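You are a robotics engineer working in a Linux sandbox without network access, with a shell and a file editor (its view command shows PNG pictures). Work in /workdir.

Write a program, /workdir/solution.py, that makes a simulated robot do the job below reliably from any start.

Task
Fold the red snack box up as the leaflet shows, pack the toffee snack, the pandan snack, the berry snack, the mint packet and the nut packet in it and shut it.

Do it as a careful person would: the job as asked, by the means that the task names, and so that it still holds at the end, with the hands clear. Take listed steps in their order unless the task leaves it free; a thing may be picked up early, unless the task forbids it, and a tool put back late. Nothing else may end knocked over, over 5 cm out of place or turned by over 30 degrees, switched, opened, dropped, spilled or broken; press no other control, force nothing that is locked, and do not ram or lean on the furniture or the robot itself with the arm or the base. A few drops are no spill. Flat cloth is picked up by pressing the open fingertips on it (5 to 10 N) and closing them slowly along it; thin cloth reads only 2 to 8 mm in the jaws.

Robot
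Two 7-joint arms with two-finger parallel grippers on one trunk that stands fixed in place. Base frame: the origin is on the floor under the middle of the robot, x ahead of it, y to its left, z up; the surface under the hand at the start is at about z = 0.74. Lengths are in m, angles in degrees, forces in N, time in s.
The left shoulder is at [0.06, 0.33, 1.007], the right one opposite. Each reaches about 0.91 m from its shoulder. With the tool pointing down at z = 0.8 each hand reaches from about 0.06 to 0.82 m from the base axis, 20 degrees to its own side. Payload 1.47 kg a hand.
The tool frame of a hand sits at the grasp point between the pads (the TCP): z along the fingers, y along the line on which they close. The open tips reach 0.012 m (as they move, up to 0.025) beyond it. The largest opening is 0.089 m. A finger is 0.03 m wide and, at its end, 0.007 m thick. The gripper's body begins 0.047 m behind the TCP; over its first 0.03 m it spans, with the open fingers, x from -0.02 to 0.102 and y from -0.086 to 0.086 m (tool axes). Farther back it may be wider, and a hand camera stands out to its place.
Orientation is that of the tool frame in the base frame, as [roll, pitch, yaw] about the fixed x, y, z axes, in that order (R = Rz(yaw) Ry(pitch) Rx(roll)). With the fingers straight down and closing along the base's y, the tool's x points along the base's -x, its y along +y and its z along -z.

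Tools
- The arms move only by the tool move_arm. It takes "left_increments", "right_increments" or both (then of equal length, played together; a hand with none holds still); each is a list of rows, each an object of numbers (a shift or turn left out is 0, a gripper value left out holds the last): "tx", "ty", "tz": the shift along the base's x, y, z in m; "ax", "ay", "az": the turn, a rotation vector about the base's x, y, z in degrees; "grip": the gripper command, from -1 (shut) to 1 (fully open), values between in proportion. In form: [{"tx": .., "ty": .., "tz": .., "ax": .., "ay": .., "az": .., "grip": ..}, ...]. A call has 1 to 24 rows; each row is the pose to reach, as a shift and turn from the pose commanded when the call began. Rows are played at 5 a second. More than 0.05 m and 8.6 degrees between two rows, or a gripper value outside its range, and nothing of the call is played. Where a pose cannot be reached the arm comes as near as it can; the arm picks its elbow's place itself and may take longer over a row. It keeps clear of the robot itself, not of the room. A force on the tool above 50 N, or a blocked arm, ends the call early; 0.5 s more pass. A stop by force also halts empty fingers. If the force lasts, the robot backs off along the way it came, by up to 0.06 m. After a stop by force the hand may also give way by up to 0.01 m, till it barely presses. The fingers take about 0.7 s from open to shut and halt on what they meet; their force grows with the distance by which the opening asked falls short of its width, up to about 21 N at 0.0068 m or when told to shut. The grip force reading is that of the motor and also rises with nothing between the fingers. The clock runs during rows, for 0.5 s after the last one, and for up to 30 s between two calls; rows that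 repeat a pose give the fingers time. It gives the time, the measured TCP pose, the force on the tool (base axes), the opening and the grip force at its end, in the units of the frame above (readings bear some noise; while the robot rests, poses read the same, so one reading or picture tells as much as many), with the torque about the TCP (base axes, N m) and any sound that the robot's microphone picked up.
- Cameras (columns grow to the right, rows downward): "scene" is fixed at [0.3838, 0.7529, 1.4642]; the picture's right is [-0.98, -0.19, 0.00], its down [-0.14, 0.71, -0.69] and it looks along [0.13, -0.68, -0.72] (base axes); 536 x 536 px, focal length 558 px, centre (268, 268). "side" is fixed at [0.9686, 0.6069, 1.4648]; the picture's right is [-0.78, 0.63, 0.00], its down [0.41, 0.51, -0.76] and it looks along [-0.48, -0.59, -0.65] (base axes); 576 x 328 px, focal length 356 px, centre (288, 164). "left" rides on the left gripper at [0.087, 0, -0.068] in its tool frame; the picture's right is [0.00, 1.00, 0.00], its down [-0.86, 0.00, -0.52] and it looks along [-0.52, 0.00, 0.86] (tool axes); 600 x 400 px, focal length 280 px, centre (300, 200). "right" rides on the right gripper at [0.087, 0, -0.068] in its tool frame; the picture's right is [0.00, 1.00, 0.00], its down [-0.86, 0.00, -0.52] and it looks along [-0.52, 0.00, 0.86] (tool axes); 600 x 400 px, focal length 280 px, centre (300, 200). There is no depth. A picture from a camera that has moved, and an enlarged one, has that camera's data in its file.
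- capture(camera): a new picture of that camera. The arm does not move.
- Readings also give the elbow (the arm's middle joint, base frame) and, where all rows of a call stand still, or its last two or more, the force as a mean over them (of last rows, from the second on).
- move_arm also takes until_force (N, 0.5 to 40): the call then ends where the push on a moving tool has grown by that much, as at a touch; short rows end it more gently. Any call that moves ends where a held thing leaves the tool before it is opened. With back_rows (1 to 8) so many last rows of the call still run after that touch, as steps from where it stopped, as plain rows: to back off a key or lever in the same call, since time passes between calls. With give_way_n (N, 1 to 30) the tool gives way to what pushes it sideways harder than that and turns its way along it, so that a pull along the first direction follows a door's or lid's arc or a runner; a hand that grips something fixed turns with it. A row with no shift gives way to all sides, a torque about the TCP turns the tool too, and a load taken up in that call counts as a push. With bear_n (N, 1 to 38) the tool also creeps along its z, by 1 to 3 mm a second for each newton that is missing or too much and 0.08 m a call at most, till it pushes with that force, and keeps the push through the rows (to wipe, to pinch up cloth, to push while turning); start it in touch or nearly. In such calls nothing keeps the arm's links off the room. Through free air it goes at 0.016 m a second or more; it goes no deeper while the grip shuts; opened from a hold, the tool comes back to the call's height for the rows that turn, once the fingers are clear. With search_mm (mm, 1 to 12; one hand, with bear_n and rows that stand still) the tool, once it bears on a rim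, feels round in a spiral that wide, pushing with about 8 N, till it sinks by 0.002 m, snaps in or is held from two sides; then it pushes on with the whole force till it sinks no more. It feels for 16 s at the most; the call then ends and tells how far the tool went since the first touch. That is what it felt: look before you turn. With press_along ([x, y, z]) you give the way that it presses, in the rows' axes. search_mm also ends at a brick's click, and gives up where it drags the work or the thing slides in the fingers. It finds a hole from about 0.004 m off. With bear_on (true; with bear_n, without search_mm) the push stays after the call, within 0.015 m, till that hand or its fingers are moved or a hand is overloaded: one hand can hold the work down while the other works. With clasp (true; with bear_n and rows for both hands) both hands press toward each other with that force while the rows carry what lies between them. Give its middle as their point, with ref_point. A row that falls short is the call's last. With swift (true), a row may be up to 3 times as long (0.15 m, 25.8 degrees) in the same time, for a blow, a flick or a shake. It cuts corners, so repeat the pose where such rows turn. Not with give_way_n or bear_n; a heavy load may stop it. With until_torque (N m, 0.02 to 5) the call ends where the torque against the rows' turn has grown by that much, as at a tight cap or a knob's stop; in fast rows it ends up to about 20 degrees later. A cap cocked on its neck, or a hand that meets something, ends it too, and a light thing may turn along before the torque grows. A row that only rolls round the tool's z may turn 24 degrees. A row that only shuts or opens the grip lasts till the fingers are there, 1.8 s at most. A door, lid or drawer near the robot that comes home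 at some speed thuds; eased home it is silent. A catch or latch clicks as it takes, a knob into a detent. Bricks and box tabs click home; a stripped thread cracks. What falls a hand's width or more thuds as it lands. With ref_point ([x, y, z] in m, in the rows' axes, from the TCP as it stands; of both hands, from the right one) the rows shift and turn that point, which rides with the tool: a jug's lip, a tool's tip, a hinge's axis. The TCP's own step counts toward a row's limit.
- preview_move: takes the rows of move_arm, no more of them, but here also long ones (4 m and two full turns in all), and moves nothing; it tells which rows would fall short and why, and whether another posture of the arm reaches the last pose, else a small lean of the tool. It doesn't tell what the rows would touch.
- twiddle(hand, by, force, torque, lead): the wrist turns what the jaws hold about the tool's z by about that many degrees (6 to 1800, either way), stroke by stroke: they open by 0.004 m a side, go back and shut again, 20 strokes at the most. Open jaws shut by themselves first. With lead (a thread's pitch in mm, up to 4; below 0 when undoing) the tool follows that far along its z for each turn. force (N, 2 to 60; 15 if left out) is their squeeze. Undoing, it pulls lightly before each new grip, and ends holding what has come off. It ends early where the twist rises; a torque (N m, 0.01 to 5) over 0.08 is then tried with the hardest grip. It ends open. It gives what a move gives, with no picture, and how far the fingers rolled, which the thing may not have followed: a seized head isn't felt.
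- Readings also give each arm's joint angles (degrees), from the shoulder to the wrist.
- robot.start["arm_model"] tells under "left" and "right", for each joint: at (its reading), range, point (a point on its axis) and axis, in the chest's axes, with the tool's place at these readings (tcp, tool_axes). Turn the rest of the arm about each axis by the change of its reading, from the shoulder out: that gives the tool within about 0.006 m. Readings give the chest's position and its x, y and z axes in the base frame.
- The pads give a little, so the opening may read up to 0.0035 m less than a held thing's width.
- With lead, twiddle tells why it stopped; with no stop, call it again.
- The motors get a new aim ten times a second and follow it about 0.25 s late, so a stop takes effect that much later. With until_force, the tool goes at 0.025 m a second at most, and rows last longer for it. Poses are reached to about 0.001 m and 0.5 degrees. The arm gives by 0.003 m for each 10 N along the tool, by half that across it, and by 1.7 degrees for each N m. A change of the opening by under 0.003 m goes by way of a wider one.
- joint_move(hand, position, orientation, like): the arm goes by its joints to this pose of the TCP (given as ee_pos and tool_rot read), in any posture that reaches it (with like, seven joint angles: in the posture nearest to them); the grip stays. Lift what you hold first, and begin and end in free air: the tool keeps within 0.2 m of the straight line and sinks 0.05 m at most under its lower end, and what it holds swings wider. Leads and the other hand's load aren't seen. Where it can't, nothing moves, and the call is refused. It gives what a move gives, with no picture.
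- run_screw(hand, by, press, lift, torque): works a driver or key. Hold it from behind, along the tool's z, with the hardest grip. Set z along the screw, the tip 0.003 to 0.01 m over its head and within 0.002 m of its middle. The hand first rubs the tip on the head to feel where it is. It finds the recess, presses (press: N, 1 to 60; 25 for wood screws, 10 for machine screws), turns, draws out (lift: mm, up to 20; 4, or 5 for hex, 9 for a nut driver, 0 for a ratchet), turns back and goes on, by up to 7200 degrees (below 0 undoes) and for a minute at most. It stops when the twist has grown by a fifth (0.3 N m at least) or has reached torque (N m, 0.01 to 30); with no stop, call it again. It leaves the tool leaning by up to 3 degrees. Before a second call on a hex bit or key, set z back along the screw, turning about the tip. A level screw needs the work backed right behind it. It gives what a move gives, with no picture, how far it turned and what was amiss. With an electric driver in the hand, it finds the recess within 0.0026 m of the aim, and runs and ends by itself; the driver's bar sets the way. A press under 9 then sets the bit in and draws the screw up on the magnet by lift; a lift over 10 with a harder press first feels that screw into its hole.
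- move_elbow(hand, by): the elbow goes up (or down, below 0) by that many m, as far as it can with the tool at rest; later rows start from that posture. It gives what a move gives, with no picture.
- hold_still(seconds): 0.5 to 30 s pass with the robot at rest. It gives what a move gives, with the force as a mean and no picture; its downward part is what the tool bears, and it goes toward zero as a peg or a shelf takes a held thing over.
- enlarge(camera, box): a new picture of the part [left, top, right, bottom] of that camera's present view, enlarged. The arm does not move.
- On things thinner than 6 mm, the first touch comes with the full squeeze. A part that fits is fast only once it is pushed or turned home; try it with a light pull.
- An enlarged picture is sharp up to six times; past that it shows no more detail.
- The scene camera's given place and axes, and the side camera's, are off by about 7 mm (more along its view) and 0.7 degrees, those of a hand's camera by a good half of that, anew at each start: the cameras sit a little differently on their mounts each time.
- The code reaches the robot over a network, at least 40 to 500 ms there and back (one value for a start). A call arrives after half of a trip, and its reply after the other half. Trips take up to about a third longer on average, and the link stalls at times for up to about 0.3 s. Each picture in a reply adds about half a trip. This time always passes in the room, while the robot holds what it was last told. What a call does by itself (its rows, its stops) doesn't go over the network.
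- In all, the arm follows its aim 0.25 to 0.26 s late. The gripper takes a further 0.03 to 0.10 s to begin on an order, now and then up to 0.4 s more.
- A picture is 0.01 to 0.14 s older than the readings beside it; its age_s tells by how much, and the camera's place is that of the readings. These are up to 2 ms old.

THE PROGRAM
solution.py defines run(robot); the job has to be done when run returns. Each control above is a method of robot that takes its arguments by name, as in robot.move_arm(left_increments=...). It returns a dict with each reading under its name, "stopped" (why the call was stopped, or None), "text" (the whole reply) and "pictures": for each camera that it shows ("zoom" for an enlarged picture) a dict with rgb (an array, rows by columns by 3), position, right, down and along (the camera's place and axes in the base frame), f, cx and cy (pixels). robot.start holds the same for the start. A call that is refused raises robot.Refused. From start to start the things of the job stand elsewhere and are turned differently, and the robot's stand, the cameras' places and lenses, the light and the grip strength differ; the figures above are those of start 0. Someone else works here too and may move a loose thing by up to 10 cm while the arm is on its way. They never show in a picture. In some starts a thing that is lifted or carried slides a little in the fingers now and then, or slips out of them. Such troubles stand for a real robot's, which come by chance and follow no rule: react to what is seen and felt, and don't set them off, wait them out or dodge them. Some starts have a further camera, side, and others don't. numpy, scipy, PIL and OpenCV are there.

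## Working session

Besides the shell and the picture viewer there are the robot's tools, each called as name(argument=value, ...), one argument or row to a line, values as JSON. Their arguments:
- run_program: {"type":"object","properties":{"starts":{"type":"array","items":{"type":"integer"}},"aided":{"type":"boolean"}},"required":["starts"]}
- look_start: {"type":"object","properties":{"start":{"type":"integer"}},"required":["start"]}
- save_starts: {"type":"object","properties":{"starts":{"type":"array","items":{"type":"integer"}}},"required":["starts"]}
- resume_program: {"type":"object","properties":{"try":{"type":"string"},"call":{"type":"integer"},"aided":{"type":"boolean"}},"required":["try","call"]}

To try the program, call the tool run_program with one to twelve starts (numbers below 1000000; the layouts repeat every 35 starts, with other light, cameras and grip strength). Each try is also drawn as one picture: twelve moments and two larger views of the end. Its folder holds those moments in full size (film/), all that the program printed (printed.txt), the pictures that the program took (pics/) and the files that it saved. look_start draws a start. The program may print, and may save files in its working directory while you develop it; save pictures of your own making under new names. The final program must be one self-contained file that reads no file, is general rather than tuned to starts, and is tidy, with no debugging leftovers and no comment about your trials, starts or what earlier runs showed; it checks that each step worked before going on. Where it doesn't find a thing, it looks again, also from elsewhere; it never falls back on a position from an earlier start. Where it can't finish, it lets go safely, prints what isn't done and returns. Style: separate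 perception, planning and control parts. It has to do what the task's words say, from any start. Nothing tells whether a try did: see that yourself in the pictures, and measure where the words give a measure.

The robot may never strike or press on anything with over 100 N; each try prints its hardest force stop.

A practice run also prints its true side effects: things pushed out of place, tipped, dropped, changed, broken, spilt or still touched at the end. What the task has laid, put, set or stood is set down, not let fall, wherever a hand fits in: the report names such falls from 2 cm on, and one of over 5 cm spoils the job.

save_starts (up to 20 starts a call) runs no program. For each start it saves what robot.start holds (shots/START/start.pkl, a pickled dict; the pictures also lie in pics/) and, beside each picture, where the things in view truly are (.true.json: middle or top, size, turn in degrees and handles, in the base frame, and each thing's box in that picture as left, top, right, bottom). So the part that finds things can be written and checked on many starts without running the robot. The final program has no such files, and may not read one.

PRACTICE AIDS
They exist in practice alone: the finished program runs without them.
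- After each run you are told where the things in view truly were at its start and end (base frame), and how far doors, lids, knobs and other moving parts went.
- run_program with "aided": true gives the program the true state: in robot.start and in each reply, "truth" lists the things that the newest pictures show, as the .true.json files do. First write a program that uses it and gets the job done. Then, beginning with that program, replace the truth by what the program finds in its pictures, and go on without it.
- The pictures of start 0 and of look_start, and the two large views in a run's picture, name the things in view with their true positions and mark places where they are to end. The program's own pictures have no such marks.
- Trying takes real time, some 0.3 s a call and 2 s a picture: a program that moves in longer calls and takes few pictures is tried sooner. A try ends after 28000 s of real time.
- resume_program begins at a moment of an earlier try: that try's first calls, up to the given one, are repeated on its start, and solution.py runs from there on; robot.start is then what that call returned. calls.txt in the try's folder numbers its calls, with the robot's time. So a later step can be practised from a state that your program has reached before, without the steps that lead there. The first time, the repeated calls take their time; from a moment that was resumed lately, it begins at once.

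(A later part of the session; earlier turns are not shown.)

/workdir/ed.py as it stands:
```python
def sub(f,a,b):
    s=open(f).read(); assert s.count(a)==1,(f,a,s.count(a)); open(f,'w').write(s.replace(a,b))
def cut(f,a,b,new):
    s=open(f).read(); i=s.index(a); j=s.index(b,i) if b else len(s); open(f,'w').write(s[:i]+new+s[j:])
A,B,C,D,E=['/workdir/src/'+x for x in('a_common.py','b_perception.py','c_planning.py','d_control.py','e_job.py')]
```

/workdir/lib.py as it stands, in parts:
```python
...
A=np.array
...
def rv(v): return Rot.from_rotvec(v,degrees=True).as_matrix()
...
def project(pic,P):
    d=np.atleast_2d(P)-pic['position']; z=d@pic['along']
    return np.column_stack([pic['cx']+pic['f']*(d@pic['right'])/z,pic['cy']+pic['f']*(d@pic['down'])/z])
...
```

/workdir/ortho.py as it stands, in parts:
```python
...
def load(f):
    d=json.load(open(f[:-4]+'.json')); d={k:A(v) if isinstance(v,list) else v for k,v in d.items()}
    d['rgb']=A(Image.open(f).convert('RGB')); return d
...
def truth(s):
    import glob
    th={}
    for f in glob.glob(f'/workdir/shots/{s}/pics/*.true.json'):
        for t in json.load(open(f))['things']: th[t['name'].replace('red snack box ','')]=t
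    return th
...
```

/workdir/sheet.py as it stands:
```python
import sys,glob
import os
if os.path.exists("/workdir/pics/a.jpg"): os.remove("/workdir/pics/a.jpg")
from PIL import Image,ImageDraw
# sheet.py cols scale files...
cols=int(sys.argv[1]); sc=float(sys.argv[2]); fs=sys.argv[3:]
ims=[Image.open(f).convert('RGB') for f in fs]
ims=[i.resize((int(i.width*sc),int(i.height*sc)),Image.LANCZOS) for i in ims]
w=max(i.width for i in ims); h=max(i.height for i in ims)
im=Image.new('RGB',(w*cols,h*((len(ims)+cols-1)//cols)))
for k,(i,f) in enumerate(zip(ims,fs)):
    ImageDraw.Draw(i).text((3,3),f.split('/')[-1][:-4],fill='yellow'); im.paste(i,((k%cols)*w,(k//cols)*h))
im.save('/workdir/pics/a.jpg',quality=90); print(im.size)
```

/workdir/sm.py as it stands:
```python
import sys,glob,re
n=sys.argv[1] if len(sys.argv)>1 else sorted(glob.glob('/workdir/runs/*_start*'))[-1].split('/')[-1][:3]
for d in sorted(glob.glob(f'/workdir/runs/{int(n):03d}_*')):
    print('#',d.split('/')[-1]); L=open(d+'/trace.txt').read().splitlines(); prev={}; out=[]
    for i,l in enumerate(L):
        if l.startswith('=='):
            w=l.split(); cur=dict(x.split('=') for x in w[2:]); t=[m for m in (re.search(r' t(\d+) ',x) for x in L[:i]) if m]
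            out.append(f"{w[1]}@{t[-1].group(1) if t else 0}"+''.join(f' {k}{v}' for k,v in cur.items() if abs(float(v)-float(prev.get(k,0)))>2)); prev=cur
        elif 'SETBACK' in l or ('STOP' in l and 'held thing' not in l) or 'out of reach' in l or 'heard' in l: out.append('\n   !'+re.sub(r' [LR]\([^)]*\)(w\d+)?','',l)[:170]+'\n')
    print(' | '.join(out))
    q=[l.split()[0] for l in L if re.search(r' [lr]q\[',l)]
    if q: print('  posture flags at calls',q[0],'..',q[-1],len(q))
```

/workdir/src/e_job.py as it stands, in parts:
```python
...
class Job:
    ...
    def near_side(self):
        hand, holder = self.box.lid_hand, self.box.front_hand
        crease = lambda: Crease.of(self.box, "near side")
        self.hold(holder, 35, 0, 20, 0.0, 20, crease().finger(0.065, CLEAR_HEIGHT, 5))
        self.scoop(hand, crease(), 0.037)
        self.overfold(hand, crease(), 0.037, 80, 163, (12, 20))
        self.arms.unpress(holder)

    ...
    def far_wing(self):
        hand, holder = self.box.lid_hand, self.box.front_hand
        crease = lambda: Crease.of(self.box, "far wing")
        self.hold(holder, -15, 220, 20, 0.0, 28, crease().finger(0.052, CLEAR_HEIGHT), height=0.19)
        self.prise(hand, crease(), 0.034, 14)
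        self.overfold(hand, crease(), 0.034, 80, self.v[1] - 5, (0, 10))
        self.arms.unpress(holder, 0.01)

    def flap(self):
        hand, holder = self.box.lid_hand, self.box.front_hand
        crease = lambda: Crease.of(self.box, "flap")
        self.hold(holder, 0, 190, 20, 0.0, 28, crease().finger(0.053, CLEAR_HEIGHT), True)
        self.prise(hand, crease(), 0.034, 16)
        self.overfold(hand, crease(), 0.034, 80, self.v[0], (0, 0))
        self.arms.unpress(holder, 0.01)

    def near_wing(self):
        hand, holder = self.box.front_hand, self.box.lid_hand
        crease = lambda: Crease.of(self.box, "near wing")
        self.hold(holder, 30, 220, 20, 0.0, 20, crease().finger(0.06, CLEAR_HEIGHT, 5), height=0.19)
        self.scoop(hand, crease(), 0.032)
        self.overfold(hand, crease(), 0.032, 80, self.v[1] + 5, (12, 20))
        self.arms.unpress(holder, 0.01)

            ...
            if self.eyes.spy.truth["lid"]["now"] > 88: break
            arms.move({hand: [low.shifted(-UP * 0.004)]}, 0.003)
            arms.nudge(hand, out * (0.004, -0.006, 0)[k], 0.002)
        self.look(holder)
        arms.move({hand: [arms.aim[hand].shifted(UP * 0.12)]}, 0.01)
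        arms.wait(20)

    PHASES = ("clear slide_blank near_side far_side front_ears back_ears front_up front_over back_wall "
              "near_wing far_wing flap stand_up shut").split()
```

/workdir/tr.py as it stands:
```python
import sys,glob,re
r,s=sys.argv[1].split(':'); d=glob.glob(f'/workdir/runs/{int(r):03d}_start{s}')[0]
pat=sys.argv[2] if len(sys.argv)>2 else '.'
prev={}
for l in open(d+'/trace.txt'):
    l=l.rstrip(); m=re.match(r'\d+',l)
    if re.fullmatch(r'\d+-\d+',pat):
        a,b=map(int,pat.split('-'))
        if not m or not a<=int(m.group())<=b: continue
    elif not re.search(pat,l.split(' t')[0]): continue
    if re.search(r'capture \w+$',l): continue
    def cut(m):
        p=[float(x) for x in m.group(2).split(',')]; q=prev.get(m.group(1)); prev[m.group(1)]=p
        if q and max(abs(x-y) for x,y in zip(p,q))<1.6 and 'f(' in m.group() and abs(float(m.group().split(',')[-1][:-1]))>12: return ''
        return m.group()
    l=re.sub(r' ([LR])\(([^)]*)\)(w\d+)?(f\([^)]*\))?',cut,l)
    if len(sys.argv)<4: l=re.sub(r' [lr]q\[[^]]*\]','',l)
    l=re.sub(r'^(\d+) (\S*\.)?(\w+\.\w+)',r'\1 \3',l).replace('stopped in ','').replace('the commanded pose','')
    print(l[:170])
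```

run_program(
  starts=[0,3,33,4],
  aided=true,
)

```text
start 0: the program ran to its end; ended at 589 s after 271 calls; force stops 1, the hardest at 50 N; side effects: none; picture: runs/059_start0/film.png
truly, at the start (base frame, m): red snack box middle [0.535, 0.119, 0.741], turned -176.0 degrees; toffee snack middle [0.687, -0.411, 0.749], turned 133.0 degrees; red snack box inside top [0.535, 0.117, 0.743], turned -176.0 degrees; pandan snack middle [0.433, -0.387, 0.749], turned -42.0 degrees; berry snack middle [0.43, -0.238, 0.749], turned 86.0 degrees; mint packet middle [0.369, 0.374, 0.749], turned 16.0 degrees; nut packet middle [0.721, 0.301, 0.75], turned 128.0 degrees; red snack box lid flap middle [0.556, -0.19, 0.741], turned to 0.0 degrees (shut 90.0, open 0.0); red snack box right lid wing middle [0.442, -0.103, 0.741], turned to 0.0 degrees (shut 90.0, open 0.0); red snack box lid middle [0.549, -0.092, 0.741], turned to 0.0 degrees (shut 90.0, open 0.0); red snack box right front ear middle [0.41, 0.218, 0.741], turned to -0.0 degrees (shut 90.0, open 0.0); red snack box right side middle [0.417, 0.111, 0.741], turned to 0.0 degrees (shut 90.0, open 0.0); red snack box front wall middle [0.528, 0.227, 0.741], turned to -0.0 degrees (shut 90.0, open 0.0); red snack box wall top middle [0.526, 0.256, 0.741], turned to -0.0 degrees (shut 90.0, open 0.0); red snack box inner wall middle [0.524, 0.286, 0.741], turned to -0.0 degrees (shut 90.0, open 0.0); red snack box left lid wing middle [0.657, -0.088, 0.741], turned to 0.0 degrees (shut 90.0, open 0.0)
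truly, at the end (base frame, m): red snack box middle [0.427, 0.117, 0.741], turned -179.0 degrees; toffee snack middle [0.687, -0.411, 0.749], turned 133.0 degrees; red snack box inside top [0.428, 0.115, 0.743], turned -179.0 degrees; pandan snack middle [0.433, -0.387, 0.749], turned -42.0 degrees; berry snack middle [0.52, -0.34, 0.749], turned -90.0 degrees; mint packet middle [0.369, 0.374, 0.749], turned 16.0 degrees; nut packet middle [0.721, 0.301, 0.75], turned 128.0 degrees; red snack box wall top middle [0.426, 0.195, 0.795], turned to 80.2 degrees (shut 90.0, open 0.0); red snack box front wall middle [0.426, 0.198, 0.768], turned to 89.5 degrees (shut 90.0, open 0.0); red snack box inner wall middle [0.426, 0.191, 0.77], turned to 98.9 degrees (shut 90.0, open 0.0); red snack box lid flap middle [0.426, 0.187, 0.771], turned to 86.9 degrees (shut 90.0, open 0.0); red snack box left front ear middle [0.488, 0.196, 0.768], turned to 89.6 degrees (shut 90.0, open 0.0); red snack box right front ear middle [0.363, 0.194, 0.768], turned to 89.6 degrees (shut 90.0, open 0.0); red snack box lid middle [0.428, 0.11, 0.794], turned to 92.9 degrees (shut 90.0, open 0.0); red snack box left lid wing middle [0.513, 0.115, 0.773], turned to 94.9 degrees (shut 90.0, open 0.0); red snack box right lid wing middle [0.342, 0.111, 0.773], turned to 92.6 degrees (shut 90.0, open 0.0)
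truly, parts that move: red snack box lid flap turns from 90 (shut) to 0 (open) degrees: 0 at the start, 0 to 121.2 on the way, 86.9 at the end; red snack box right lid wing turns from 90 (shut) to 0 (open) degrees: 0 at the start, 0 to 159.3 on the way, 92.6 at the end; red snack box lid turns from 90 (shut) to 0 (open) degrees: 0 at the start, -0.2 to 92.9 on the way, 92.9 at the end; red snack box right front ear turns from 90 (shut) to 0 (open) degrees: -0 at the start, -48.1 to 142.2 on the way, 89.6 at the end; red snack box right side turns from 90 (shut) to 0 (open) degrees: 0 at the start, 0 to 151.9 on the way, 88.8 at the end; red snack box front wall turns from 90 (shut) to 0 (open) degrees: -0 at the start, -0 to 92.3 on the way, 89.5 at the end; red snack box wall top turns from 90 (shut) to 0 (open) degrees: -0 at the start, -0 to 82.7 on the way, 80.2 at the end; red snack box inner wall turns from 90 (shut) to 0 (open) degrees: -0 at the start, -0 to 121.7 on the way, 98.9 at the end

start 3: the program ran to its end; ended at 580 s after 272 calls; force stops 0; side effects: none; picture: runs/059_start3/film.png
truly, at the start (base frame, m): red snack box middle [0.57, -0.011, 0.741], turned 8.0 degrees; toffee snack middle [0.435, -0.213, 0.749], turned -6.0 degrees; red snack box inside top [0.57, -0.009, 0.743], turned 8.0 degrees; pandan snack middle [0.514, -0.358, 0.749], turned -91.0 degrees; berry snack middle [0.667, -0.256, 0.749], turned 157.0 degrees; mint packet middle [0.499, 0.465, 0.749], turned 154.0 degrees; nut packet middle [0.58, 0.44, 0.75], turned 95.0 degrees; red snack box left front ear middle [0.469, -0.134, 0.741], turned to -0.0 degrees (shut 90.0, open 0.0); red snack box left lid wing middle [0.432, 0.186, 0.741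], turned to 0.0 degrees (shut 90.0, open 0.0); red snack box left back ear middle [0.437, 0.079, 0.741], turned to 0.0 degrees (shut 90.0, open 0.0); red snack box left side middle [0.453, -0.028, 0.741], turned to 0.0 degrees (shut 90.0, open 0.0); red snack box wall top middle [0.59, -0.147, 0.741], turned to -0.0 degrees (shut 90.0, open 0.0); red snack box inner wall middle [0.595, -0.176, 0.741], turned to -0.0 degrees (shut 90.0, open 0.0); red snack box front wall middle [0.586, -0.118, 0.741], turned to -0.0 degrees (shut 90.0, open 0.0); red snack box lid middle [0.539, 0.198, 0.741], turned to 0.0 degrees (shut 90.0, open 0.0); red snack box back wall middle [0.554, 0.097, 0.741], turned to -0.0 degrees (shut 90.0, open 0.0)
truly, at the end (base frame, m): red snack box middle [0.471, -0.029, 0.741], turned 0.0 degrees; toffee snack middle [0.43, -0.318, 0.749], turned 90.0 degrees; red snack box inside top [0.471, -0.027, 0.743], turned 0.0 degrees; pandan snack middle [0.514, -0.358, 0.749], turned -91.0 degrees; berry snack middle [0.667, -0.256, 0.749], turned 157.0 degrees; mint packet middle [0.499, 0.465, 0.749], turned 154.0 degrees; nut packet middle [0.58, 0.44, 0.75], turned 95.0 degrees; red snack box wall top middle [0.471, -0.107, 0.795], turned to 75.2 degrees (shut 90.0, open 0.0); red snack box front wall middle [0.471, -0.11, 0.768], turned to 89.7 degrees (shut 90.0, open 0.0); red snack box lid flap middle [0.471, -0.099, 0.777], turned to 88.8 degrees (shut 90.0, open 0.0); red snack box inner wall middle [0.471, -0.103, 0.77], turned to 103.8 degrees (shut 90.0, open 0.0); red snack box left front ear middle [0.409, -0.107, 0.768], turned to 89.6 degrees (shut 90.0, open 0.0); red snack box right front ear middle [0.533, -0.107, 0.768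], turned to 89.6 degrees (shut 90.0, open 0.0); red snack box lid middle [0.471, -0.021, 0.797], turned to 90.7 degrees (shut 90.0, open 0.0); red snack box left lid wing middle [0.384, -0.026, 0.776], turned to 92.2 degrees (shut 90.0, open 0.0); red snack box right lid wing middle [0.556, -0.025, 0.777], turned to 93.8 degrees (shut 90.0, open 0.0)
truly, parts that move: red snack box left front ear turns from 90 (shut) to 0 (open) degrees: -0 at the start, -50.5 to 140.7 on the way, 89.6 at the end; red snack box left lid wing turns from 90 (shut) to 0 (open) degrees: 0 at the start, 0 to 158.6 on the way, 92.2 at the end; red snack box left back ear turns from 90 (shut) to 0 (open) degrees: 0 at the start, -50.5 to 146.9 on the way, 84.2 at the end; red snack box left side turns from 90 (shut) to 0 (open) degrees: 0 at the start, 0 to 152.6 on the way, 89.5 at the end; red snack box wall top turns from 90 (shut) to 0 (open) degrees: -0 at the start, -0 to 82.5 on the way, 75.2 at the end; red snack box inner wall turns from 90 (shut) to 0 (open) degrees: -0 at the start, -0 to 122.5 on the way, 103.8 at the end; red snack box front wall turns from 90 (shut) to 0 (open) degrees: -0 at the start, -0 to 92.6 on the way, 89.7 at the end; red snack box lid turns from 90 (shut) to 0 (open) degrees: 0 at the start, -0.1 to 92.2 on the way, 90.7 at the end

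start 33: the program ran to its end; ended at 610 s after 264 calls; force stops 1, the hardest at 50 N; side effects: none; picture: runs/059_start33/film.png
truly, at the start (base frame, m): red snack box middle [0.58, -0.169, 0.741], turned -13.0 degrees; toffee snack middle [0.667, -0.507, 0.749], turned -101.0 degrees; red snack box inside top [0.58, -0.168, 0.743], turned -13.0 degrees; pandan snack middle [0.478, -0.459, 0.749], turned 90.0 degrees; berry snack middle [0.799, -0.366, 0.749], turned -14.0 degrees; mint packet middle [0.509, 0.35, 0.749], turned 66.0 degrees; nut packet middle [0.534, 0.443, 0.75], turned 85.0 degrees; red snack box left lid wing middle [0.525, 0.065, 0.741], turned to 0.0 degrees (shut 90.0, open 0.0); red snack box lid middle [0.629, 0.036, 0.741], turned to 0.0 degrees (shut 90.0, open 0.0); red snack box lid flap middle [0.652, 0.132, 0.741], turned to 0.0 degrees (shut 90.0, open 0.0); red snack box left back ear middle [0.49, -0.037, 0.741], turned to 0.0 degrees (shut 90.0, open 0.0); red snack box back wall middle [0.605, -0.064, 0.741], turned to -0.0 degrees (shut 90.0, open 0.0); red snack box left front ear middle [0.44, -0.246, 0.741], turned to -0.0 degrees (shut 90.0, open 0.0); red snack box inner wall middle [0.541, -0.332, 0.741], turned to -0.0 degrees (shut 90.0, open 0.0); red snack box wall top middle [0.548, -0.304, 0.741], turned to -0.0 degrees (shut 90.0, open 0.0); red snack box right lid wing middle [0.734, 0.015, 0.741], turned to 0.0 degrees (shut 90.0, open 0.0)
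truly, at the end (base frame, m): red snack box middle [0.491, -0.164, 0.741], turned 1.0 degrees; toffee snack middle [0.667, -0.507, 0.749], turned -101.0 degrees; red snack box inside top [0.491, -0.163, 0.743], turned 1.0 degrees; pandan snack middle [0.478, -0.459, 0.749], turned 90.0 degrees; berry snack middle [0.799, -0.366, 0.749], turned -14.0 degrees; mint packet middle [0.509, 0.35, 0.749], turned 66.0 degrees; nut packet middle [0.534, 0.443, 0.75], turned 85.0 degrees; red snack box wall top middle [0.492, -0.243, 0.795], turned to 81.3 degrees (shut 90.0, open 0.0); red snack box lid flap middle [0.492, -0.234, 0.779], turned to 89.2 degrees (shut 90.0, open 0.0); red snack box front wall middle [0.492, -0.246, 0.768], turned to 89.5 degrees (shut 90.0, open 0.0); red snack box inner wall middle [0.492, -0.239, 0.769], turned to 97.8 degrees (shut 90.0, open 0.0); red snack box left front ear middle [0.43, -0.244, 0.768], turned to 89.6 degrees (shut 90.0, open 0.0); red snack box right front ear middle [0.554, -0.242, 0.768], turned to 89.6 degrees (shut 90.0, open 0.0); red snack box lid middle [0.491, -0.157, 0.798], turned to 90.1 degrees (shut 90.0, open 0.0); red snack box left lid wing middle [0.405, -0.162, 0.777], turned to 94.0 degrees (shut 90.0, open 0.0); red snack box right lid wing middle [0.575, -0.16, 0.778], turned to 97.6 degrees (shut 90.0, open 0.0)
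truly, parts that move: red snack box left lid wing turns from 90 (shut) to 0 (open) degrees: 0 at the start, 0 to 160.6 on the way, 94 at the end; red snack box lid turns from 90 (shut) to 0 (open) degrees: 0 at the start, -0.2 to 94 on the way, 90.1 at the end; red snack box lid flap turns from 90 (shut) to 0 (open) degrees: 0 at the start, 0 to 151.7 on the way, 89.2 at the end; red snack box left back ear turns from 90 (shut) to 0 (open) degrees: 0 at the start, -21.5 to 146 on the way, 84.5 at the end; red snack box back wall turns from 90 (shut) to 0 (open) degrees: -0 at the start, -0.1 to 90.5 on the way, 87.5 at the end; red snack box left front ear turns from 90 (shut) to 0 (open) degrees: -0 at the start, -21.5 to 142.9 on the way, 89.6 at the end; red snack box inner wall turns from 90 (shut) to 0 (open) degrees: -0 at the start, -0 to 124 on the way, 97.8 at the end; red snack box wall top turns from 90 (shut) to 0 (open) degrees: -0 at the start, -0 to 81.9 on the way, 81.3 at the end

start 4: the program ran to its end; ended at 541 s after 264 calls; force stops 0; side effects: none; picture: runs/059_start4/film.png
truly, at the start (base frame, m): red snack box middle [0.649, -0.008, 0.741], turned -5.0 degrees; toffee snack middle [0.54, -0.321, 0.749], turned 126.0 degrees; red snack box inside top [0.649, -0.006, 0.743], turned -5.0 degrees; pandan snack middle [0.686, -0.296, 0.749], turned -89.0 degrees; berry snack middle [0.774, -0.226, 0.749], turned -100.0 degrees; mint packet middle [0.783, 0.432, 0.749], turned 10.0 degrees; nut packet middle [0.644, 0.42, 0.75], turned 114.0 degrees; red snack box left back ear middle [0.54, 0.109, 0.741], turned to 0.0 degrees (shut 90.0, open 0.0); red snack box left lid wing middle [0.559, 0.215, 0.741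], turned to 0.0 degrees (shut 90.0, open 0.0); red snack box left side middle [0.531, 0.002, 0.741], turned to 0.0 degrees (shut 90.0, open 0.0); red snack box back wall middle [0.658, 0.1, 0.741], turned to -0.0 degrees (shut 90.0, open 0.0); red snack box lid middle [0.666, 0.203, 0.741], turned to 0.0 degrees (shut 90.0, open 0.0); red snack box left front ear middle [0.523, -0.106, 0.741], turned to -0.0 degrees (shut 90.0, open 0.0); red snack box lid flap middle [0.674, 0.301, 0.741], turned to 0.0 degrees (shut 90.0, open 0.0); red snack box inner wall middle [0.636, -0.175, 0.741], turned to -0.0 degrees (shut 90.0, open 0.0); red snack box wall top middle [0.638, -0.146, 0.741], turned to -0.0 degrees (shut 90.0, open 0.0)
truly, at the end (base frame, m): red snack box middle [0.526, -0.071, 0.741], turned -1.0 degrees; toffee snack middle [0.545, -0.34, 0.749], turned 180.0 degrees; red snack box inside top [0.526, -0.069, 0.743], turned -1.0 degrees; pandan snack middle [0.686, -0.296, 0.749], turned -89.0 degrees; berry snack middle [0.774, -0.226, 0.749], turned -100.0 degrees; mint packet middle [0.783, 0.432, 0.749], turned 10.0 degrees; nut packet middle [0.644, 0.42, 0.75], turned 114.0 degrees; red snack box wall top middle [0.525, -0.15, 0.795], turned to 78.7 degrees (shut 90.0, open 0.0); red snack box front wall middle [0.525, -0.153, 0.768], turned to 89.6 degrees (shut 90.0, open 0.0); red snack box inner wall middle [0.525, -0.146, 0.77], turned to 100.4 degrees (shut 90.0, open 0.0); red snack box lid flap middle [0.525, -0.141, 0.772], turned to 87.3 degrees (shut 90.0, open 0.0); red snack box right front ear middle [0.587, -0.151, 0.768], turned to 89.6 degrees (shut 90.0, open 0.0); red snack box left front ear middle [0.463, -0.149, 0.768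], turned to 89.6 degrees (shut 90.0, open 0.0); red snack box lid middle [0.526, -0.064, 0.794], turned to 92.5 degrees (shut 90.0, open 0.0); red snack box right lid wing middle [0.611, -0.069, 0.774], turned to 94.8 degrees (shut 90.0, open 0.0); red snack box left lid wing middle [0.44, -0.066, 0.774], turned to 93.2 degrees (shut 90.0, open 0.0)
truly, parts that move: red snack box left back ear turns from 90 (shut) to 0 (open) degrees: 0 at the start, -48.3 to 147.4 on the way, 84.3 at the end; red snack box left lid wing turns from 90 (shut) to 0 (open) degrees: 0 at the start, 0 to 160.2 on the way, 93.2 at the end; red snack box left side turns from 90 (shut) to 0 (open) degrees: 0 at the start, 0 to 152 on the way, 88.7 at the end; red snack box back wall turns from 90 (shut) to 0 (open) degrees: -0 at the start, -0.1 to 89.6 on the way, 87.6 at the end; red snack box lid turns from 90 (shut) to 0 (open) degrees: 0 at the start, -0.2 to 92.9 on the way, 92.5 at the end; red snack box left front ear turns from 90 (shut) to 0 (open) degrees: -0 at the start, -48.3 to 139.5 on the way, 89.6 at the end; red snack box lid flap turns from 90 (shut) to 0 (open) degrees: 0 at the start, 0 to 139.6 on the way, 87.3 at the end; red snack box inner wall turns from 90 (shut) to 0 (open) degrees: -0 at the start, -0 to 122.7 on the way, 100.4 at the end
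```

```bash
cd /workdir && python sm.py 59 | cut -c1-330; for s in 33 3 0; do echo "#$s"; python tr.py 59:$s 'shut' | tail -20 | cut -c1-130; done
```

```text
# 059_start0
clear@26 | slide_blank@45 | 
   !37 near_side.overfold t77f(-0.9,-1.7,2.3)f(-2.2,1.8,5.9) rq[116,32,-53,131,18,21,-129] STOP stopped in row 14 (left hand): the force on the tool passed its limit at 50 N 
 | near_side@90 rfe-22 rs88 rbe-22 | far_side@149 lfe-16 ls86 lbe-16 | front_ears@196 rfe82 rs84 lfe80 ls82 | back_ears@239 rbe85 lbe83 | front_up@275 F74 T7 I6 lfe86 | 
   !145 front_over.<genexpr>.press_home t306f(-6.6,12.3,25.1)f(-2.7,-2.5,26.1) heard=click, click *click I=100 T=81 | heard: click, click | stops so far: 1, the hardest at 50
 | front_over@314 rfe90 rs89 F90 T81 I98 lfe90 ls89 | back_wall@351 B38 | near_wing@393 rw93 | far_wing@449 lw95 | flap@490 fl70 | stand_up@506 | shut@588 fl87 L93 B88
  posture flags at calls 9 .. 45 23
# 059_start3
clear@28 | slide_blank@49 | near_side@89 lfe-24 lbe-24 ls88 | far_side@139 rfe-13 rs85 rbe-12 | front_ears@185 lfe80 ls84 rfe80 rs82 | back_ears@231 lbe84 rbe81 | front_up@264 T7 I6 F74 rfe86 | 
   !142 front_over.<genexpr>.press_home t297f(0.5,-4.7,17.6)f(-5.6,11.1,23.7) heard=click, click *click I=99 T=81 ls=89 | heard: click, click
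 | front_over@305 lfe90 ls89 T82 I97 F90 rfe90 rs89 | back_wall@343 T75 I104 B38 rbe84 | near_wing@386 lw92 | far_wing@437 rw94 | flap@482 fl85 | stand_up@494 | shut@579 L91 B88 fl89
  posture flags at calls 20 .. 26 3
# 059_start33
clear@0 | slide_blank@33 | 
   !29 near_side.overfold t65f(-0.8,-0.4,3.0)f(-1.3,-0.7,2.9) STOP stopped in row 14 (right hand): the force on the tool passed its limit at 50 N ( box[0.483, -0.137, 0.741]1
 | near_side@79 lbe-8 lfe-8 ls84 | far_side@138 rfe-12 rs85 rbe-12 | front_ears@185 lfe82 rfe80 ls81 rs82 | back_ears@230 lbe84 rbe84 | front_up@266 lfe85 I7 T8 F73 | 
   !134 front_over.<genexpr>.press_home t300f(2.7,-5.5,20.7)f(-7.4,15.8,26.4) heard=click, click *click I=99 T=80 | heard: click, click | stops so far: 1, the hardest at 50 N
 | front_over@308 lfe90 I97 T82 F90 rfe90 ls89 rs89 | back_wall@345 B38 | near_wing@389 lw94 | far_wing@446 rw98 | flap@491 fl88 | stand_up@506 | shut@609 L90 B88
  posture flags at calls 3 .. 20 14
# 059_start4
clear@26 | slide_blank@44 | near_side@83 lbe-22 ls87 lfe-22 | far_side@133 rfe-12 rs84 rbe-12 | front_ears@174 ls83 lfe79 rfe80 rs80 | back_ears@215 lbe84 rbe82 | front_up@246 lfe86 I6 T7 F73 | 
   !138 front_over.<genexpr>.press_home t276f(1.6,-7.5,20.8)f(-6.6,12.7,25.1) heard=click, click *click I=100 T=80 | heard: click, click
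 | front_over@283 ls89 lfe90 I98 T81 F90 rfe90 rs89 | back_wall@317 B37 | near_wing@357 lw93 | far_wing@409 rw95 | flap@450 fl80 | stand_up@463 | shut@540 B88 L92 fl87
  posture flags at calls 5 .. 25 4
#33
241 shut t546 L(1,4,74.9)f(-0.9,5.2,6.2) R(-1,-77,58.9)f(1.3,-5.3,-0.8) fl=116 L=77 | stops so far: 1, the hardest at 50 N
242 shut t549 R(-1,-118,71.1) L=79 fl=97 B=90 | stops so far: 1, the hardest at 50 N
245 shut.glide t551 R(-1,-158,106.2) L=79 fl=96 B=90 | stops so far: 1, the hardest at 50 N
246 shut t553 L(-1,2,65.1) L=83 fl=95 B=90 | stops so far: 1, the hardest at 50 N
247 shut t554 L(-1,2,60.1)f(-0.7,-0.3,1.8) box[0.49, -0.166, 0.741]1/0 L=87 fl=93 B=90 | stops so far: 1, the hardest at 50 N
248 shut t556 L(-1,1,53.8)f(-1.2,-0.3,3.4) L=92 fl=89 B=90 | stops so far: 1, the hardest at 50 N
249 shut t558 L(-1,1,53.0)f(-0.7,1.1,8.3) box[0.491, -0.164, 0.741]1/0 L=92 fl=88 B=90 | stops so far: 1, the hardest at 50 N
250 shut.wait t560 L(-1,1,53.0)f(-0.4,1.4,6.6) L=92 fl=88 B=90 | stops so far: 1, the hardest at 50 N
251 shut.unpress t562 L(0,1,60.1) L=90 fl=89 B=88 | stops so far: 1, the hardest at 50 N
252 shut.nudge t564 L(-0,-0,69.3)f(1.0,-0.3,2.2) L=85 fl=92 B=87 | stops so far: 1, the hardest at 50 N
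253 shut.wait t568 L=86 fl=92 B=87 | stops so far: 1, the hardest at 50 N
254 shut t571 L(-2,0,52.5)f(-0.6,0.7,11.4) L=94 fl=88 B=88 | stops so far: 1, the hardest at 50 N
255 shut.nudge t573 L(-2,-2,52.5)f(-2.9,5.2,13.8) L=92 fl=91 B=90 | stops so far: 1, the hardest at 50 N
256 shut.wait t576 L=92 fl=91 B=90 | stops so far: 1, the hardest at 50 N
257 shut.unpress t578 L(-1,-2,61.2) L=90 fl=89 B=88 | stops so far: 1, the hardest at 50 N
258 shut.nudge t579 L(-1,-2,69.5)f(-1.6,-0.2,-0.8) L=90 fl=89 B=88 | stops so far: 1, the hardest at 50 N
259 shut.wait t584 L=90 fl=89 B=88 | stops so far: 1, the hardest at 50 N
262 shut t588 L(-2,-3,189.9) fl=89 L=90 | stops so far: 1, the hardest at 50 N
263 shut.wait t609 fl=89 L=90 | stops so far: 1, the hardest at 50 N
== shut lw=94 L=90 fl=89 lbe=84 B=88 lfe=90 I=98 T=81 rw=98 F=90 rfe=90 ls=90 rs=89 rbe=84
#3
245 shut.glide t522 R(1,-124,72.4) L=60 fl=86
246 shut t523 L(-0,1,83.6)f(-0.2,0.6,1.4) box[0.471, -0.032, 0.741]0/0 L=70 fl=86 B=90
249 shut t527 R(1,-92,65.3) L=69 fl=91
250 shut t529 R(-0,-83,61.3) fl=103 L=70
251 shut t530 R(-0,-74,60.9) fl=112 L=71
254 shut t532 L(-2,3,76.1) box[0.47, -0.029, 0.741]0/0 fl=114 L=76
255 shut t534 L(-1,2,71.9)f(-0.3,1.9,4.6) R(0,-77,60.1)f(0.1,-3.5,-0.7) L=79 fl=113
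256 shut t536 L(-2,1,70.2)f(-0.2,1.5,2.3) R(-1,-118,72.4) L=80 fl=96 B=90
259 shut.glide t538 R(-2,-160,105.0) L=80 fl=96 B=90
260 shut t540 L(-0,-3,64.3)f(-0.6,0.9,1.3) L=84 fl=95 B=90
261 shut t541 L(0,-4,58.9)f(-0.9,-0.0,1.8) L=88 fl=92 B=90
262 shut t542 L(0,-4,53.4)f(0.2,-0.6,2.6) L=92 fl=89 B=90
263 shut t544 L(-1,-4,52.6)f(-1.1,1.3,8.9) L=92 fl=88 B=90
264 shut.wait t546 L(-1,-4,52.6)f(-1.6,1.0,9.3) L=92 fl=88 B=90
265 shut.unpress t548 L(-2,-5,61.3) L=91 fl=89 B=88
266 shut.nudge t549 L(-2,-7,68.8) L=91 fl=89 B=88
267 shut.wait t554 L=91 fl=89 B=88
270 shut t558 L(-2,-4,188.9) fl=89 L=91
271 shut.wait t579 fl=89 L=91
== shut lfe=90 lw=92 lbe=84 ls=90 T=75 I=104 F=90 L=91 B=88 fl=89 rfe=90 rw=94 rs=88 rbe=84
#0
244 shut.glide t530 L(0,-125,72.6) box[0.428, 0.111, 0.741]-179/0 L=59 fl=61 | stops so far: 1, the hardest at 50 N
245 shut t532 R(2,3,85.7) box[0.427, 0.114, 0.741]-179/0 L=68 fl=61 | stops so far: 1, the hardest at 50 N
248 shut t535 L(0,-94,64.6)f(1.1,-1.4,0.6) R(3,9,87.1)f(-1.0,2.0,3.6) L=67 fl=88 | stops so far: 1, the hardest at 50 N
249 shut t538 L(1,-85,62.3) R(3,9,87.3)f(-0.6,1.7,3.5) fl=101 L=67 | stops so far: 1, the hardest at 50 N
250 shut t539 L(1,-76,61.7) R(3,9,87.0)f(0.5,1.0,2.5) fl=113 L=67 | stops so far: 1, the hardest at 50 N
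253 shut t542 L(-0,-74,60.9)f(0.7,-2.0,0.2) R(1,7,79.7)f(-1.2,2.4,3.0) fl=117 L=73 | stops so far: 1, the hardest at 50 N
254 shut t543 L(-1,-76,59.5)f(0.8,-4.8,0.7) R(1,6,75.7)f(-1.3,5.1,7.4) fl=116 L=76 | stops so far: 1, the hardest at 50 N
255 shut t546 L(-0,-119,73.0) L=79 fl=97 B=90 | stops so far: 1, the hardest at 50 N
258 shut.glide t548 L(-1,-159,108.2) L=79 fl=97 B=90 | stops so far: 1, the hardest at 50 N
259 shut t549 R(0,4,66.5)f(-1.0,0.2,1.8) box[0.427, 0.116, 0.741]-179/0 L=82 fl=96 B=90 | stops so far: 1, the hardest at 50 N
260 shut t551 R(0,3,60.4) L=87 fl=93 B=90 | stops so far: 1, the hardest at 50 N
261 shut t552 R(1,3,55.0)f(-0.7,1.8,3.4) L=91 fl=90 B=90 | stops so far: 1, the hardest at 50 N
262 shut t553 R(1,3,53.1)f(-2.3,3.3,7.3) L=92 fl=88 B=90 | stops so far: 1, the hardest at 50 N
263 shut.wait t556 R(1,2,53.1)f(-1.4,2.2,7.4) L=92 fl=88 B=90 | stops so far: 1, the hardest at 50 N
264 shut.unpress t557 R(3,3,61.8) L=93 fl=87 B=88 | stops so far: 1, the hardest at 50 N
265 shut.nudge t558 R(3,3,69.4) L=93 fl=87 B=88 | stops so far: 1, the hardest at 50 N
266 shut.wait t563 L=93 fl=87 B=88 | stops so far: 1, the hardest at 50 N
269 shut t568 R(4,5,190.2) fl=87 L=93 B=88 | stops so far: 1, the hardest at 50 N
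270 shut.wait t588 fl=87 L=93 | stops so far: 1, the hardest at 50 N
== shut fl=87 rw=93 L=93 rfe=90 rs=89 F=90 T=80 I=99 lw=95 rbe=84 B=88 lfe=90 ls=90 lbe=84
```

```bash
cd /workdir
python - <<'E'
from ed import *
sub(E,"self.v[1] - 5","160"); sub(E,"self.v[1] + 5","168"); sub(E,"self.v[0]","120"); sub(E,"80, 163,","80, 159,")
sub(E,"flap stand_up shut","flap stand_up pack shut")
E
python tr.py 58:0 1-16 | cut -c1-120; python sheet.py 4 0.53 $(ls runs/057_start3/pics/*_{left,right}.png | sort | sed -n '3,30p')
```

```text
1 clear.look capture scene box[0.535, 0.119, 0.741]-176/0
2 travel.glide t6 L(-127,-260,223.8)w89
3 travel.glide t8 L(-133,-310,212.3)w89
4 travel.glide t12 R(-131,348,66.7)w60
6 pick.glide t14 R(-129,349,32.3)w60
7 clear.pick t16 R(-130,348,7.5)w60
8 pick.stay t17 R(-130,348,3.7)w28
9 clear.pick t19 R(-130,350,68.6)w60
10 travel.glide t20 R(-129,349,67.1)w60
11 clear.pick capture right berry[0.36, -0.246, 0.749]96/0
12 travel.glide t23 R(-200,352,67.3)w60
14 pick.glide t25 R(-200,352,31.4)w60
15 clear.pick t27 R(-201,352,6.7)w60
16 pick.stay t28 R(-200,352,3.8)w38
(1272, 1484)
```

View /workdir/pics/a.jpg

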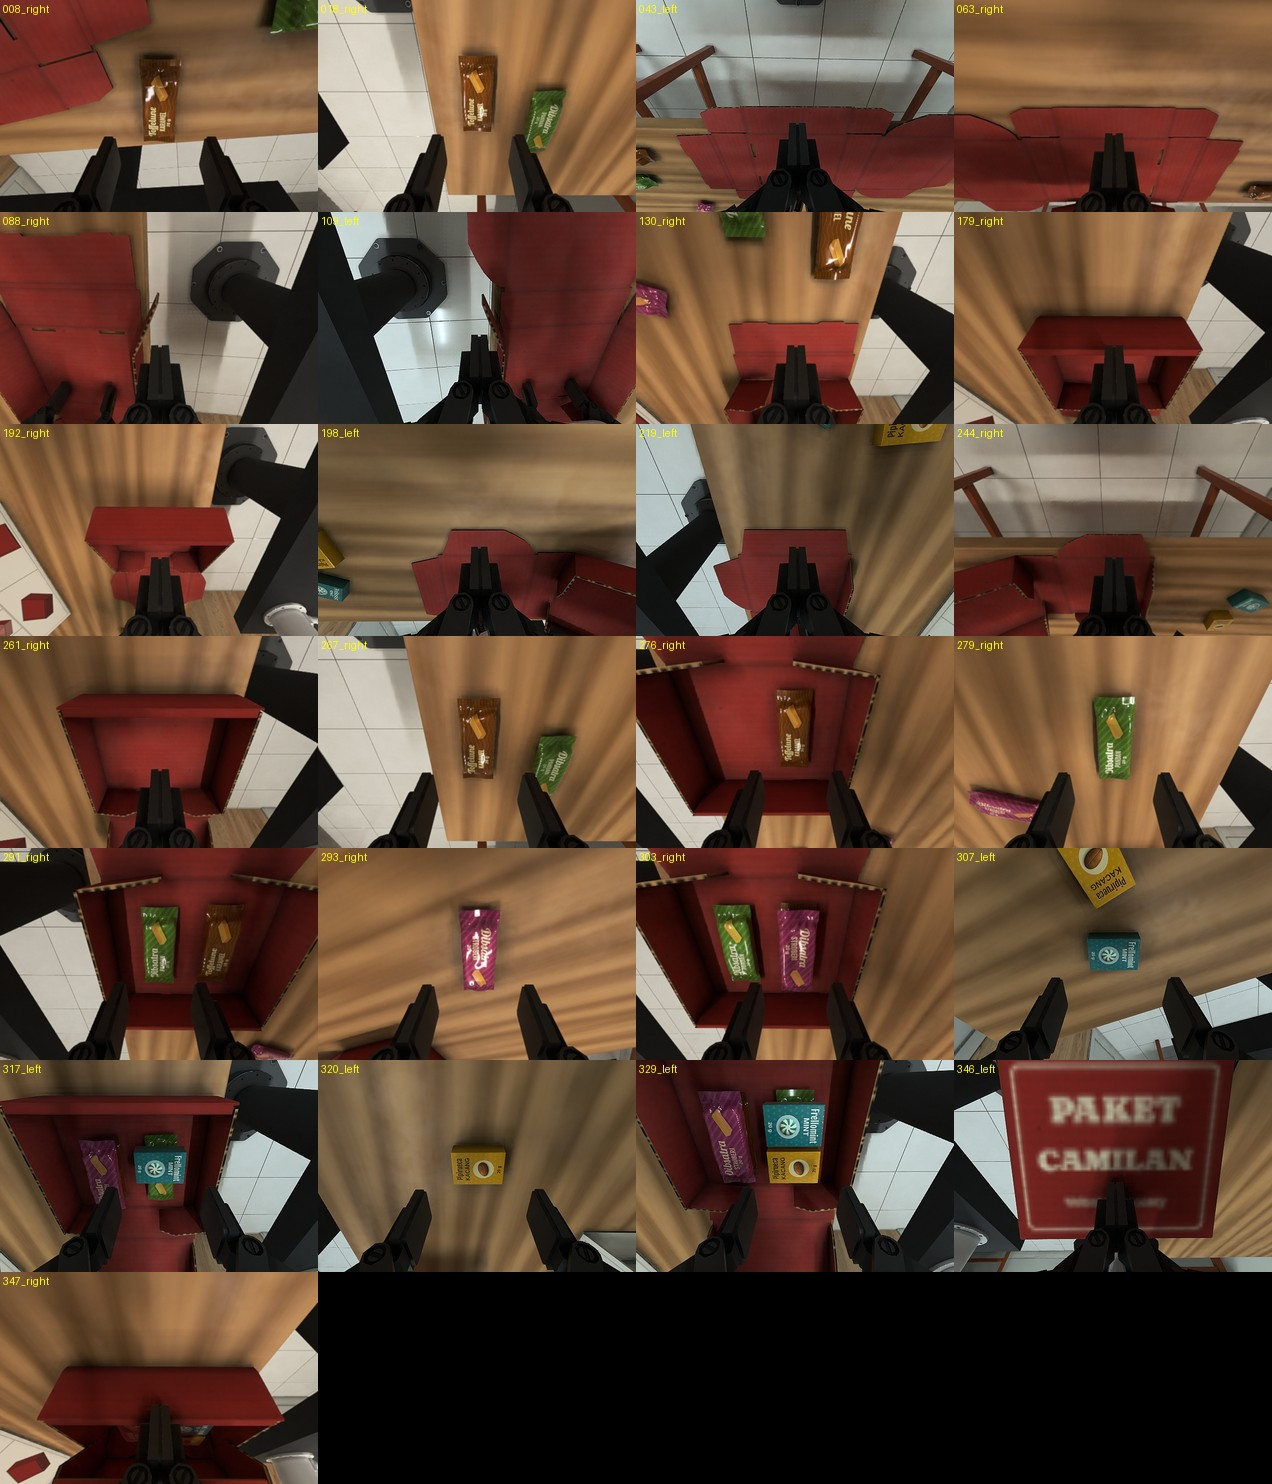

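```bash
cd /workdir && cat > data.py <<'E'
import glob,json,re,pickle,numpy as np
from ortho import load,truth as truth0
def captures(run):
    """list of dict(call,who,cam,file,truth(accumulated),fresh)"""
    d=glob.glob(f'/workdir/runs/{int(run.split(":")[0]):03d}_start{run.split(":")[1]}')[0]
    T=truth0(int(run.split(':')[1])%35); out=[]
    files=[f for f in sorted(glob.glob(d+'/pics/*.png'),key=lambda f:int(f.split('/')[-1].split('_')[0])) if not f.split('/')[-1].startswith('000')]
    lines={int(l.split()[0]):l for l in open(d+'/trace.txt') if l[0].isdigit()}
    ph={}; cur=[]
    for l in open(d+'/trace.txt'):
        if l[0].isdigit(): cur.append(int(l.split()[0]))
        elif l.startswith('=='): ph.update({c:l.split()[1] for c in cur}); cur=[]
    for f,l in zip(files,open(d+'/truth.jsonl')):
        c,t=json.loads(l); fresh={x['name'].replace('red snack box ',''):x for x in t or []}; T={**T,**fresh}
        out.append(dict(call=c,who=lines[c].split()[1],phase=ph.get(c,'?'),cam=f.split('_')[-1][:-4],file=f,truth=T,fresh=fresh))
    return out
E
python - <<'E'
import numpy as np,pickle,cv2,data
from lib import *; from ortho import *
import matplotlib; matplotlib.use('Agg'); import matplotlib.pyplot as plt
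E
python - <<'E'
import numpy as np,pickle,cv2,data
from lib import *; from ortho import *
def chroma(rgb):
    f=np.log(cv2.GaussianBlur(rgb.astype(np.float32),(0,0),0.8)+6); return np.dstack([f[...,0]-f[...,1],f[...,1]-f[...,2],f[...,1]])
def samp(pic,C,c,yaw,sx,sy,z):
    g=np.stack(np.meshgrid(np.linspace(-sx,sx,15),np.linspace(-sy,sy,9)),-1).reshape(-1,2); P=np.c_[g,0*g[:,0]]@rv([0,0,yaw]).T+[c[0],c[1],z]
    uv=project(pic,P).astype(int); ok=(uv>=0).all(1)&(uv[:,0]<C.shape[1])&(uv[:,1]<C.shape[0]); return C[uv[ok,1],uv[ok,0]]
R={}
def add(k,x): R.setdefault(k,[]).append(x)
for run in ['56:3','56:1','56:33','56:4','57:0','54:12','54:2','54:16']:
    for c in data.captures(run):
        if 'pick' in c['who'] and c['cam']!='scene':
            pic=load(c['file']); C=chroma(pic['rgb']); P=pic['position']
            n,t=min(((n,t) for n,t in c['truth'].items() if 'snack' in n and 'box' not in n or 'packet' in n),key=lambda x:np.linalg.norm(project(pic,A(x[1]['centre']))[0]-[300,190]) if (A(x[1]['centre'])-P)@pic['along']>0 else 1e9)
            s=samp(pic,C,t['centre'],t['yaw'],.04 if 'snack' in n else .016,.014 if 'snack' in n else .022,.757)
            w=samp(pic,C,t['centre'],t['yaw'],.09,.07,.74); w=np.median(w,0)
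            add('hand wood',w); add('hand '+n,s-w); add('hand med '+n,np.median(s,0)-w)
for s in range(35):
    d=pickle.load(open(f'shots/{s}/start.pkl','rb')); T=truth(s); pic=d['pictures']['scene']; C=chroma(pic['rgb'])
    w=np.median(samp(pic,C,[.65,0],0,.12,.45,.74),0); add('scene wood',w)
    t=T['red snack box']; add('scene card',np.median(samp(pic,C,t['centre'],t['yaw'],.12,.15,.743),0)-w)
    add('scene woodspread',samp(pic,C,[.68,.0],0,.1,.45,.74)-w)
for k,v in sorted(R.items()):
    v=np.vstack(v); print(f'{k:26s}',len(v),' '.join(f'{n}'+str(np.round(np.percentile(v[:,i],[3,20,50,80,97]),2)) for i,n in enumerate('uvg')))
E
python sheet.py 6 0.4 $(for s in 1 2 5 7 9 10 12 13 16 17 19 20 22 26 30 31 32 34; do echo shots/$s/pics/000_scene.png; done)
```

```text
hand berry snack           1350 u[-0.14  0.04  0.43  0.6   0.73] v[-0.87 -0.76 -0.62 -0.25  0.29] g[-1.09 -0.77 -0.44  0.17  0.68]
hand med berry snack       10 u[0.32 0.4  0.44 0.46 0.46] v[-0.69 -0.66 -0.62 -0.57 -0.53] g[-0.6  -0.56 -0.43 -0.31 -0.28]
hand med mint packet       11 u[-0.92 -0.75 -0.62 -0.59 -0.48] v[-0.36 -0.35 -0.32 -0.31 -0.15] g[-0.09 -0.02  0.02  0.2   0.42]
hand med nut packet        7 u[-0.05 -0.    0.03  0.04  0.05] v[0.11 0.26 0.54 0.56 0.7 ] g[0.12 0.14 0.22 0.29 0.35]
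hand med pandan snack      10 u[-0.55 -0.55 -0.47 -0.45 -0.41] v[0.28 0.34 0.37 0.4  0.45] g[-0.06 -0.04  0.02  0.21  0.26]
hand med toffee snack      10 u[0.09 0.15 0.17 0.2  0.22] v[0.12 0.25 0.32 0.37 0.43] g[-0.56 -0.5  -0.38 -0.31 -0.24]
hand mint packet           1485 u[-1.22 -0.89 -0.61 -0.4  -0.3 ] v[-0.38 -0.34 -0.31 -0.26 -0.05] g[-0.29 -0.08  0.12  0.46  0.67]
hand nut packet            945 u[-0.2  -0.09  0.03  0.06  0.13] v[-0.21 -0.02  0.44  0.77  1.21] g[-0.47 -0.05  0.2   0.37  0.72]
hand pandan snack          1350 u[-0.62 -0.58 -0.49 -0.31 -0.01] v[-0.22 -0.03  0.38  0.53  0.67] g[-0.53 -0.19  0.04  0.38  0.72]
hand toffee snack          1350 u[-0.19 -0.05  0.17  0.25  0.3 ] v[-0.26  0.    0.3   0.52  0.77] g[-1.05 -0.67 -0.4   0.21  0.68]
hand wood                  48 u[0.19 0.26 0.28 0.32 0.34] v[0.28 0.34 0.38 0.43 0.48] g[4.25 4.46 4.58 4.67 4.75]
scene card                 35 u[0.56 0.58 0.6  0.61 0.63] v[-0.3  -0.28 -0.26 -0.19 -0.02] g[-0.62 -0.55 -0.45 -0.35 -0.11]
scene wood                 35 u[0.26 0.29 0.32 0.36 0.4 ] v[0.09 0.3  0.39 0.42 0.44] g[4.21 4.35 4.46 4.61 4.69]
scene woodspread           4595 u[-0.28 -0.04 -0.    0.56  0.64] v[-0.32 -0.23  0.01  0.05  0.29] g[-0.84 -0.42  0.02  0.26  0.63]
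(1284, 642)Traceback (most recent call last):
  File "<stdin>", line 3, in <module>
ModuleNotFoundError: No module named 'matplotlib'
```

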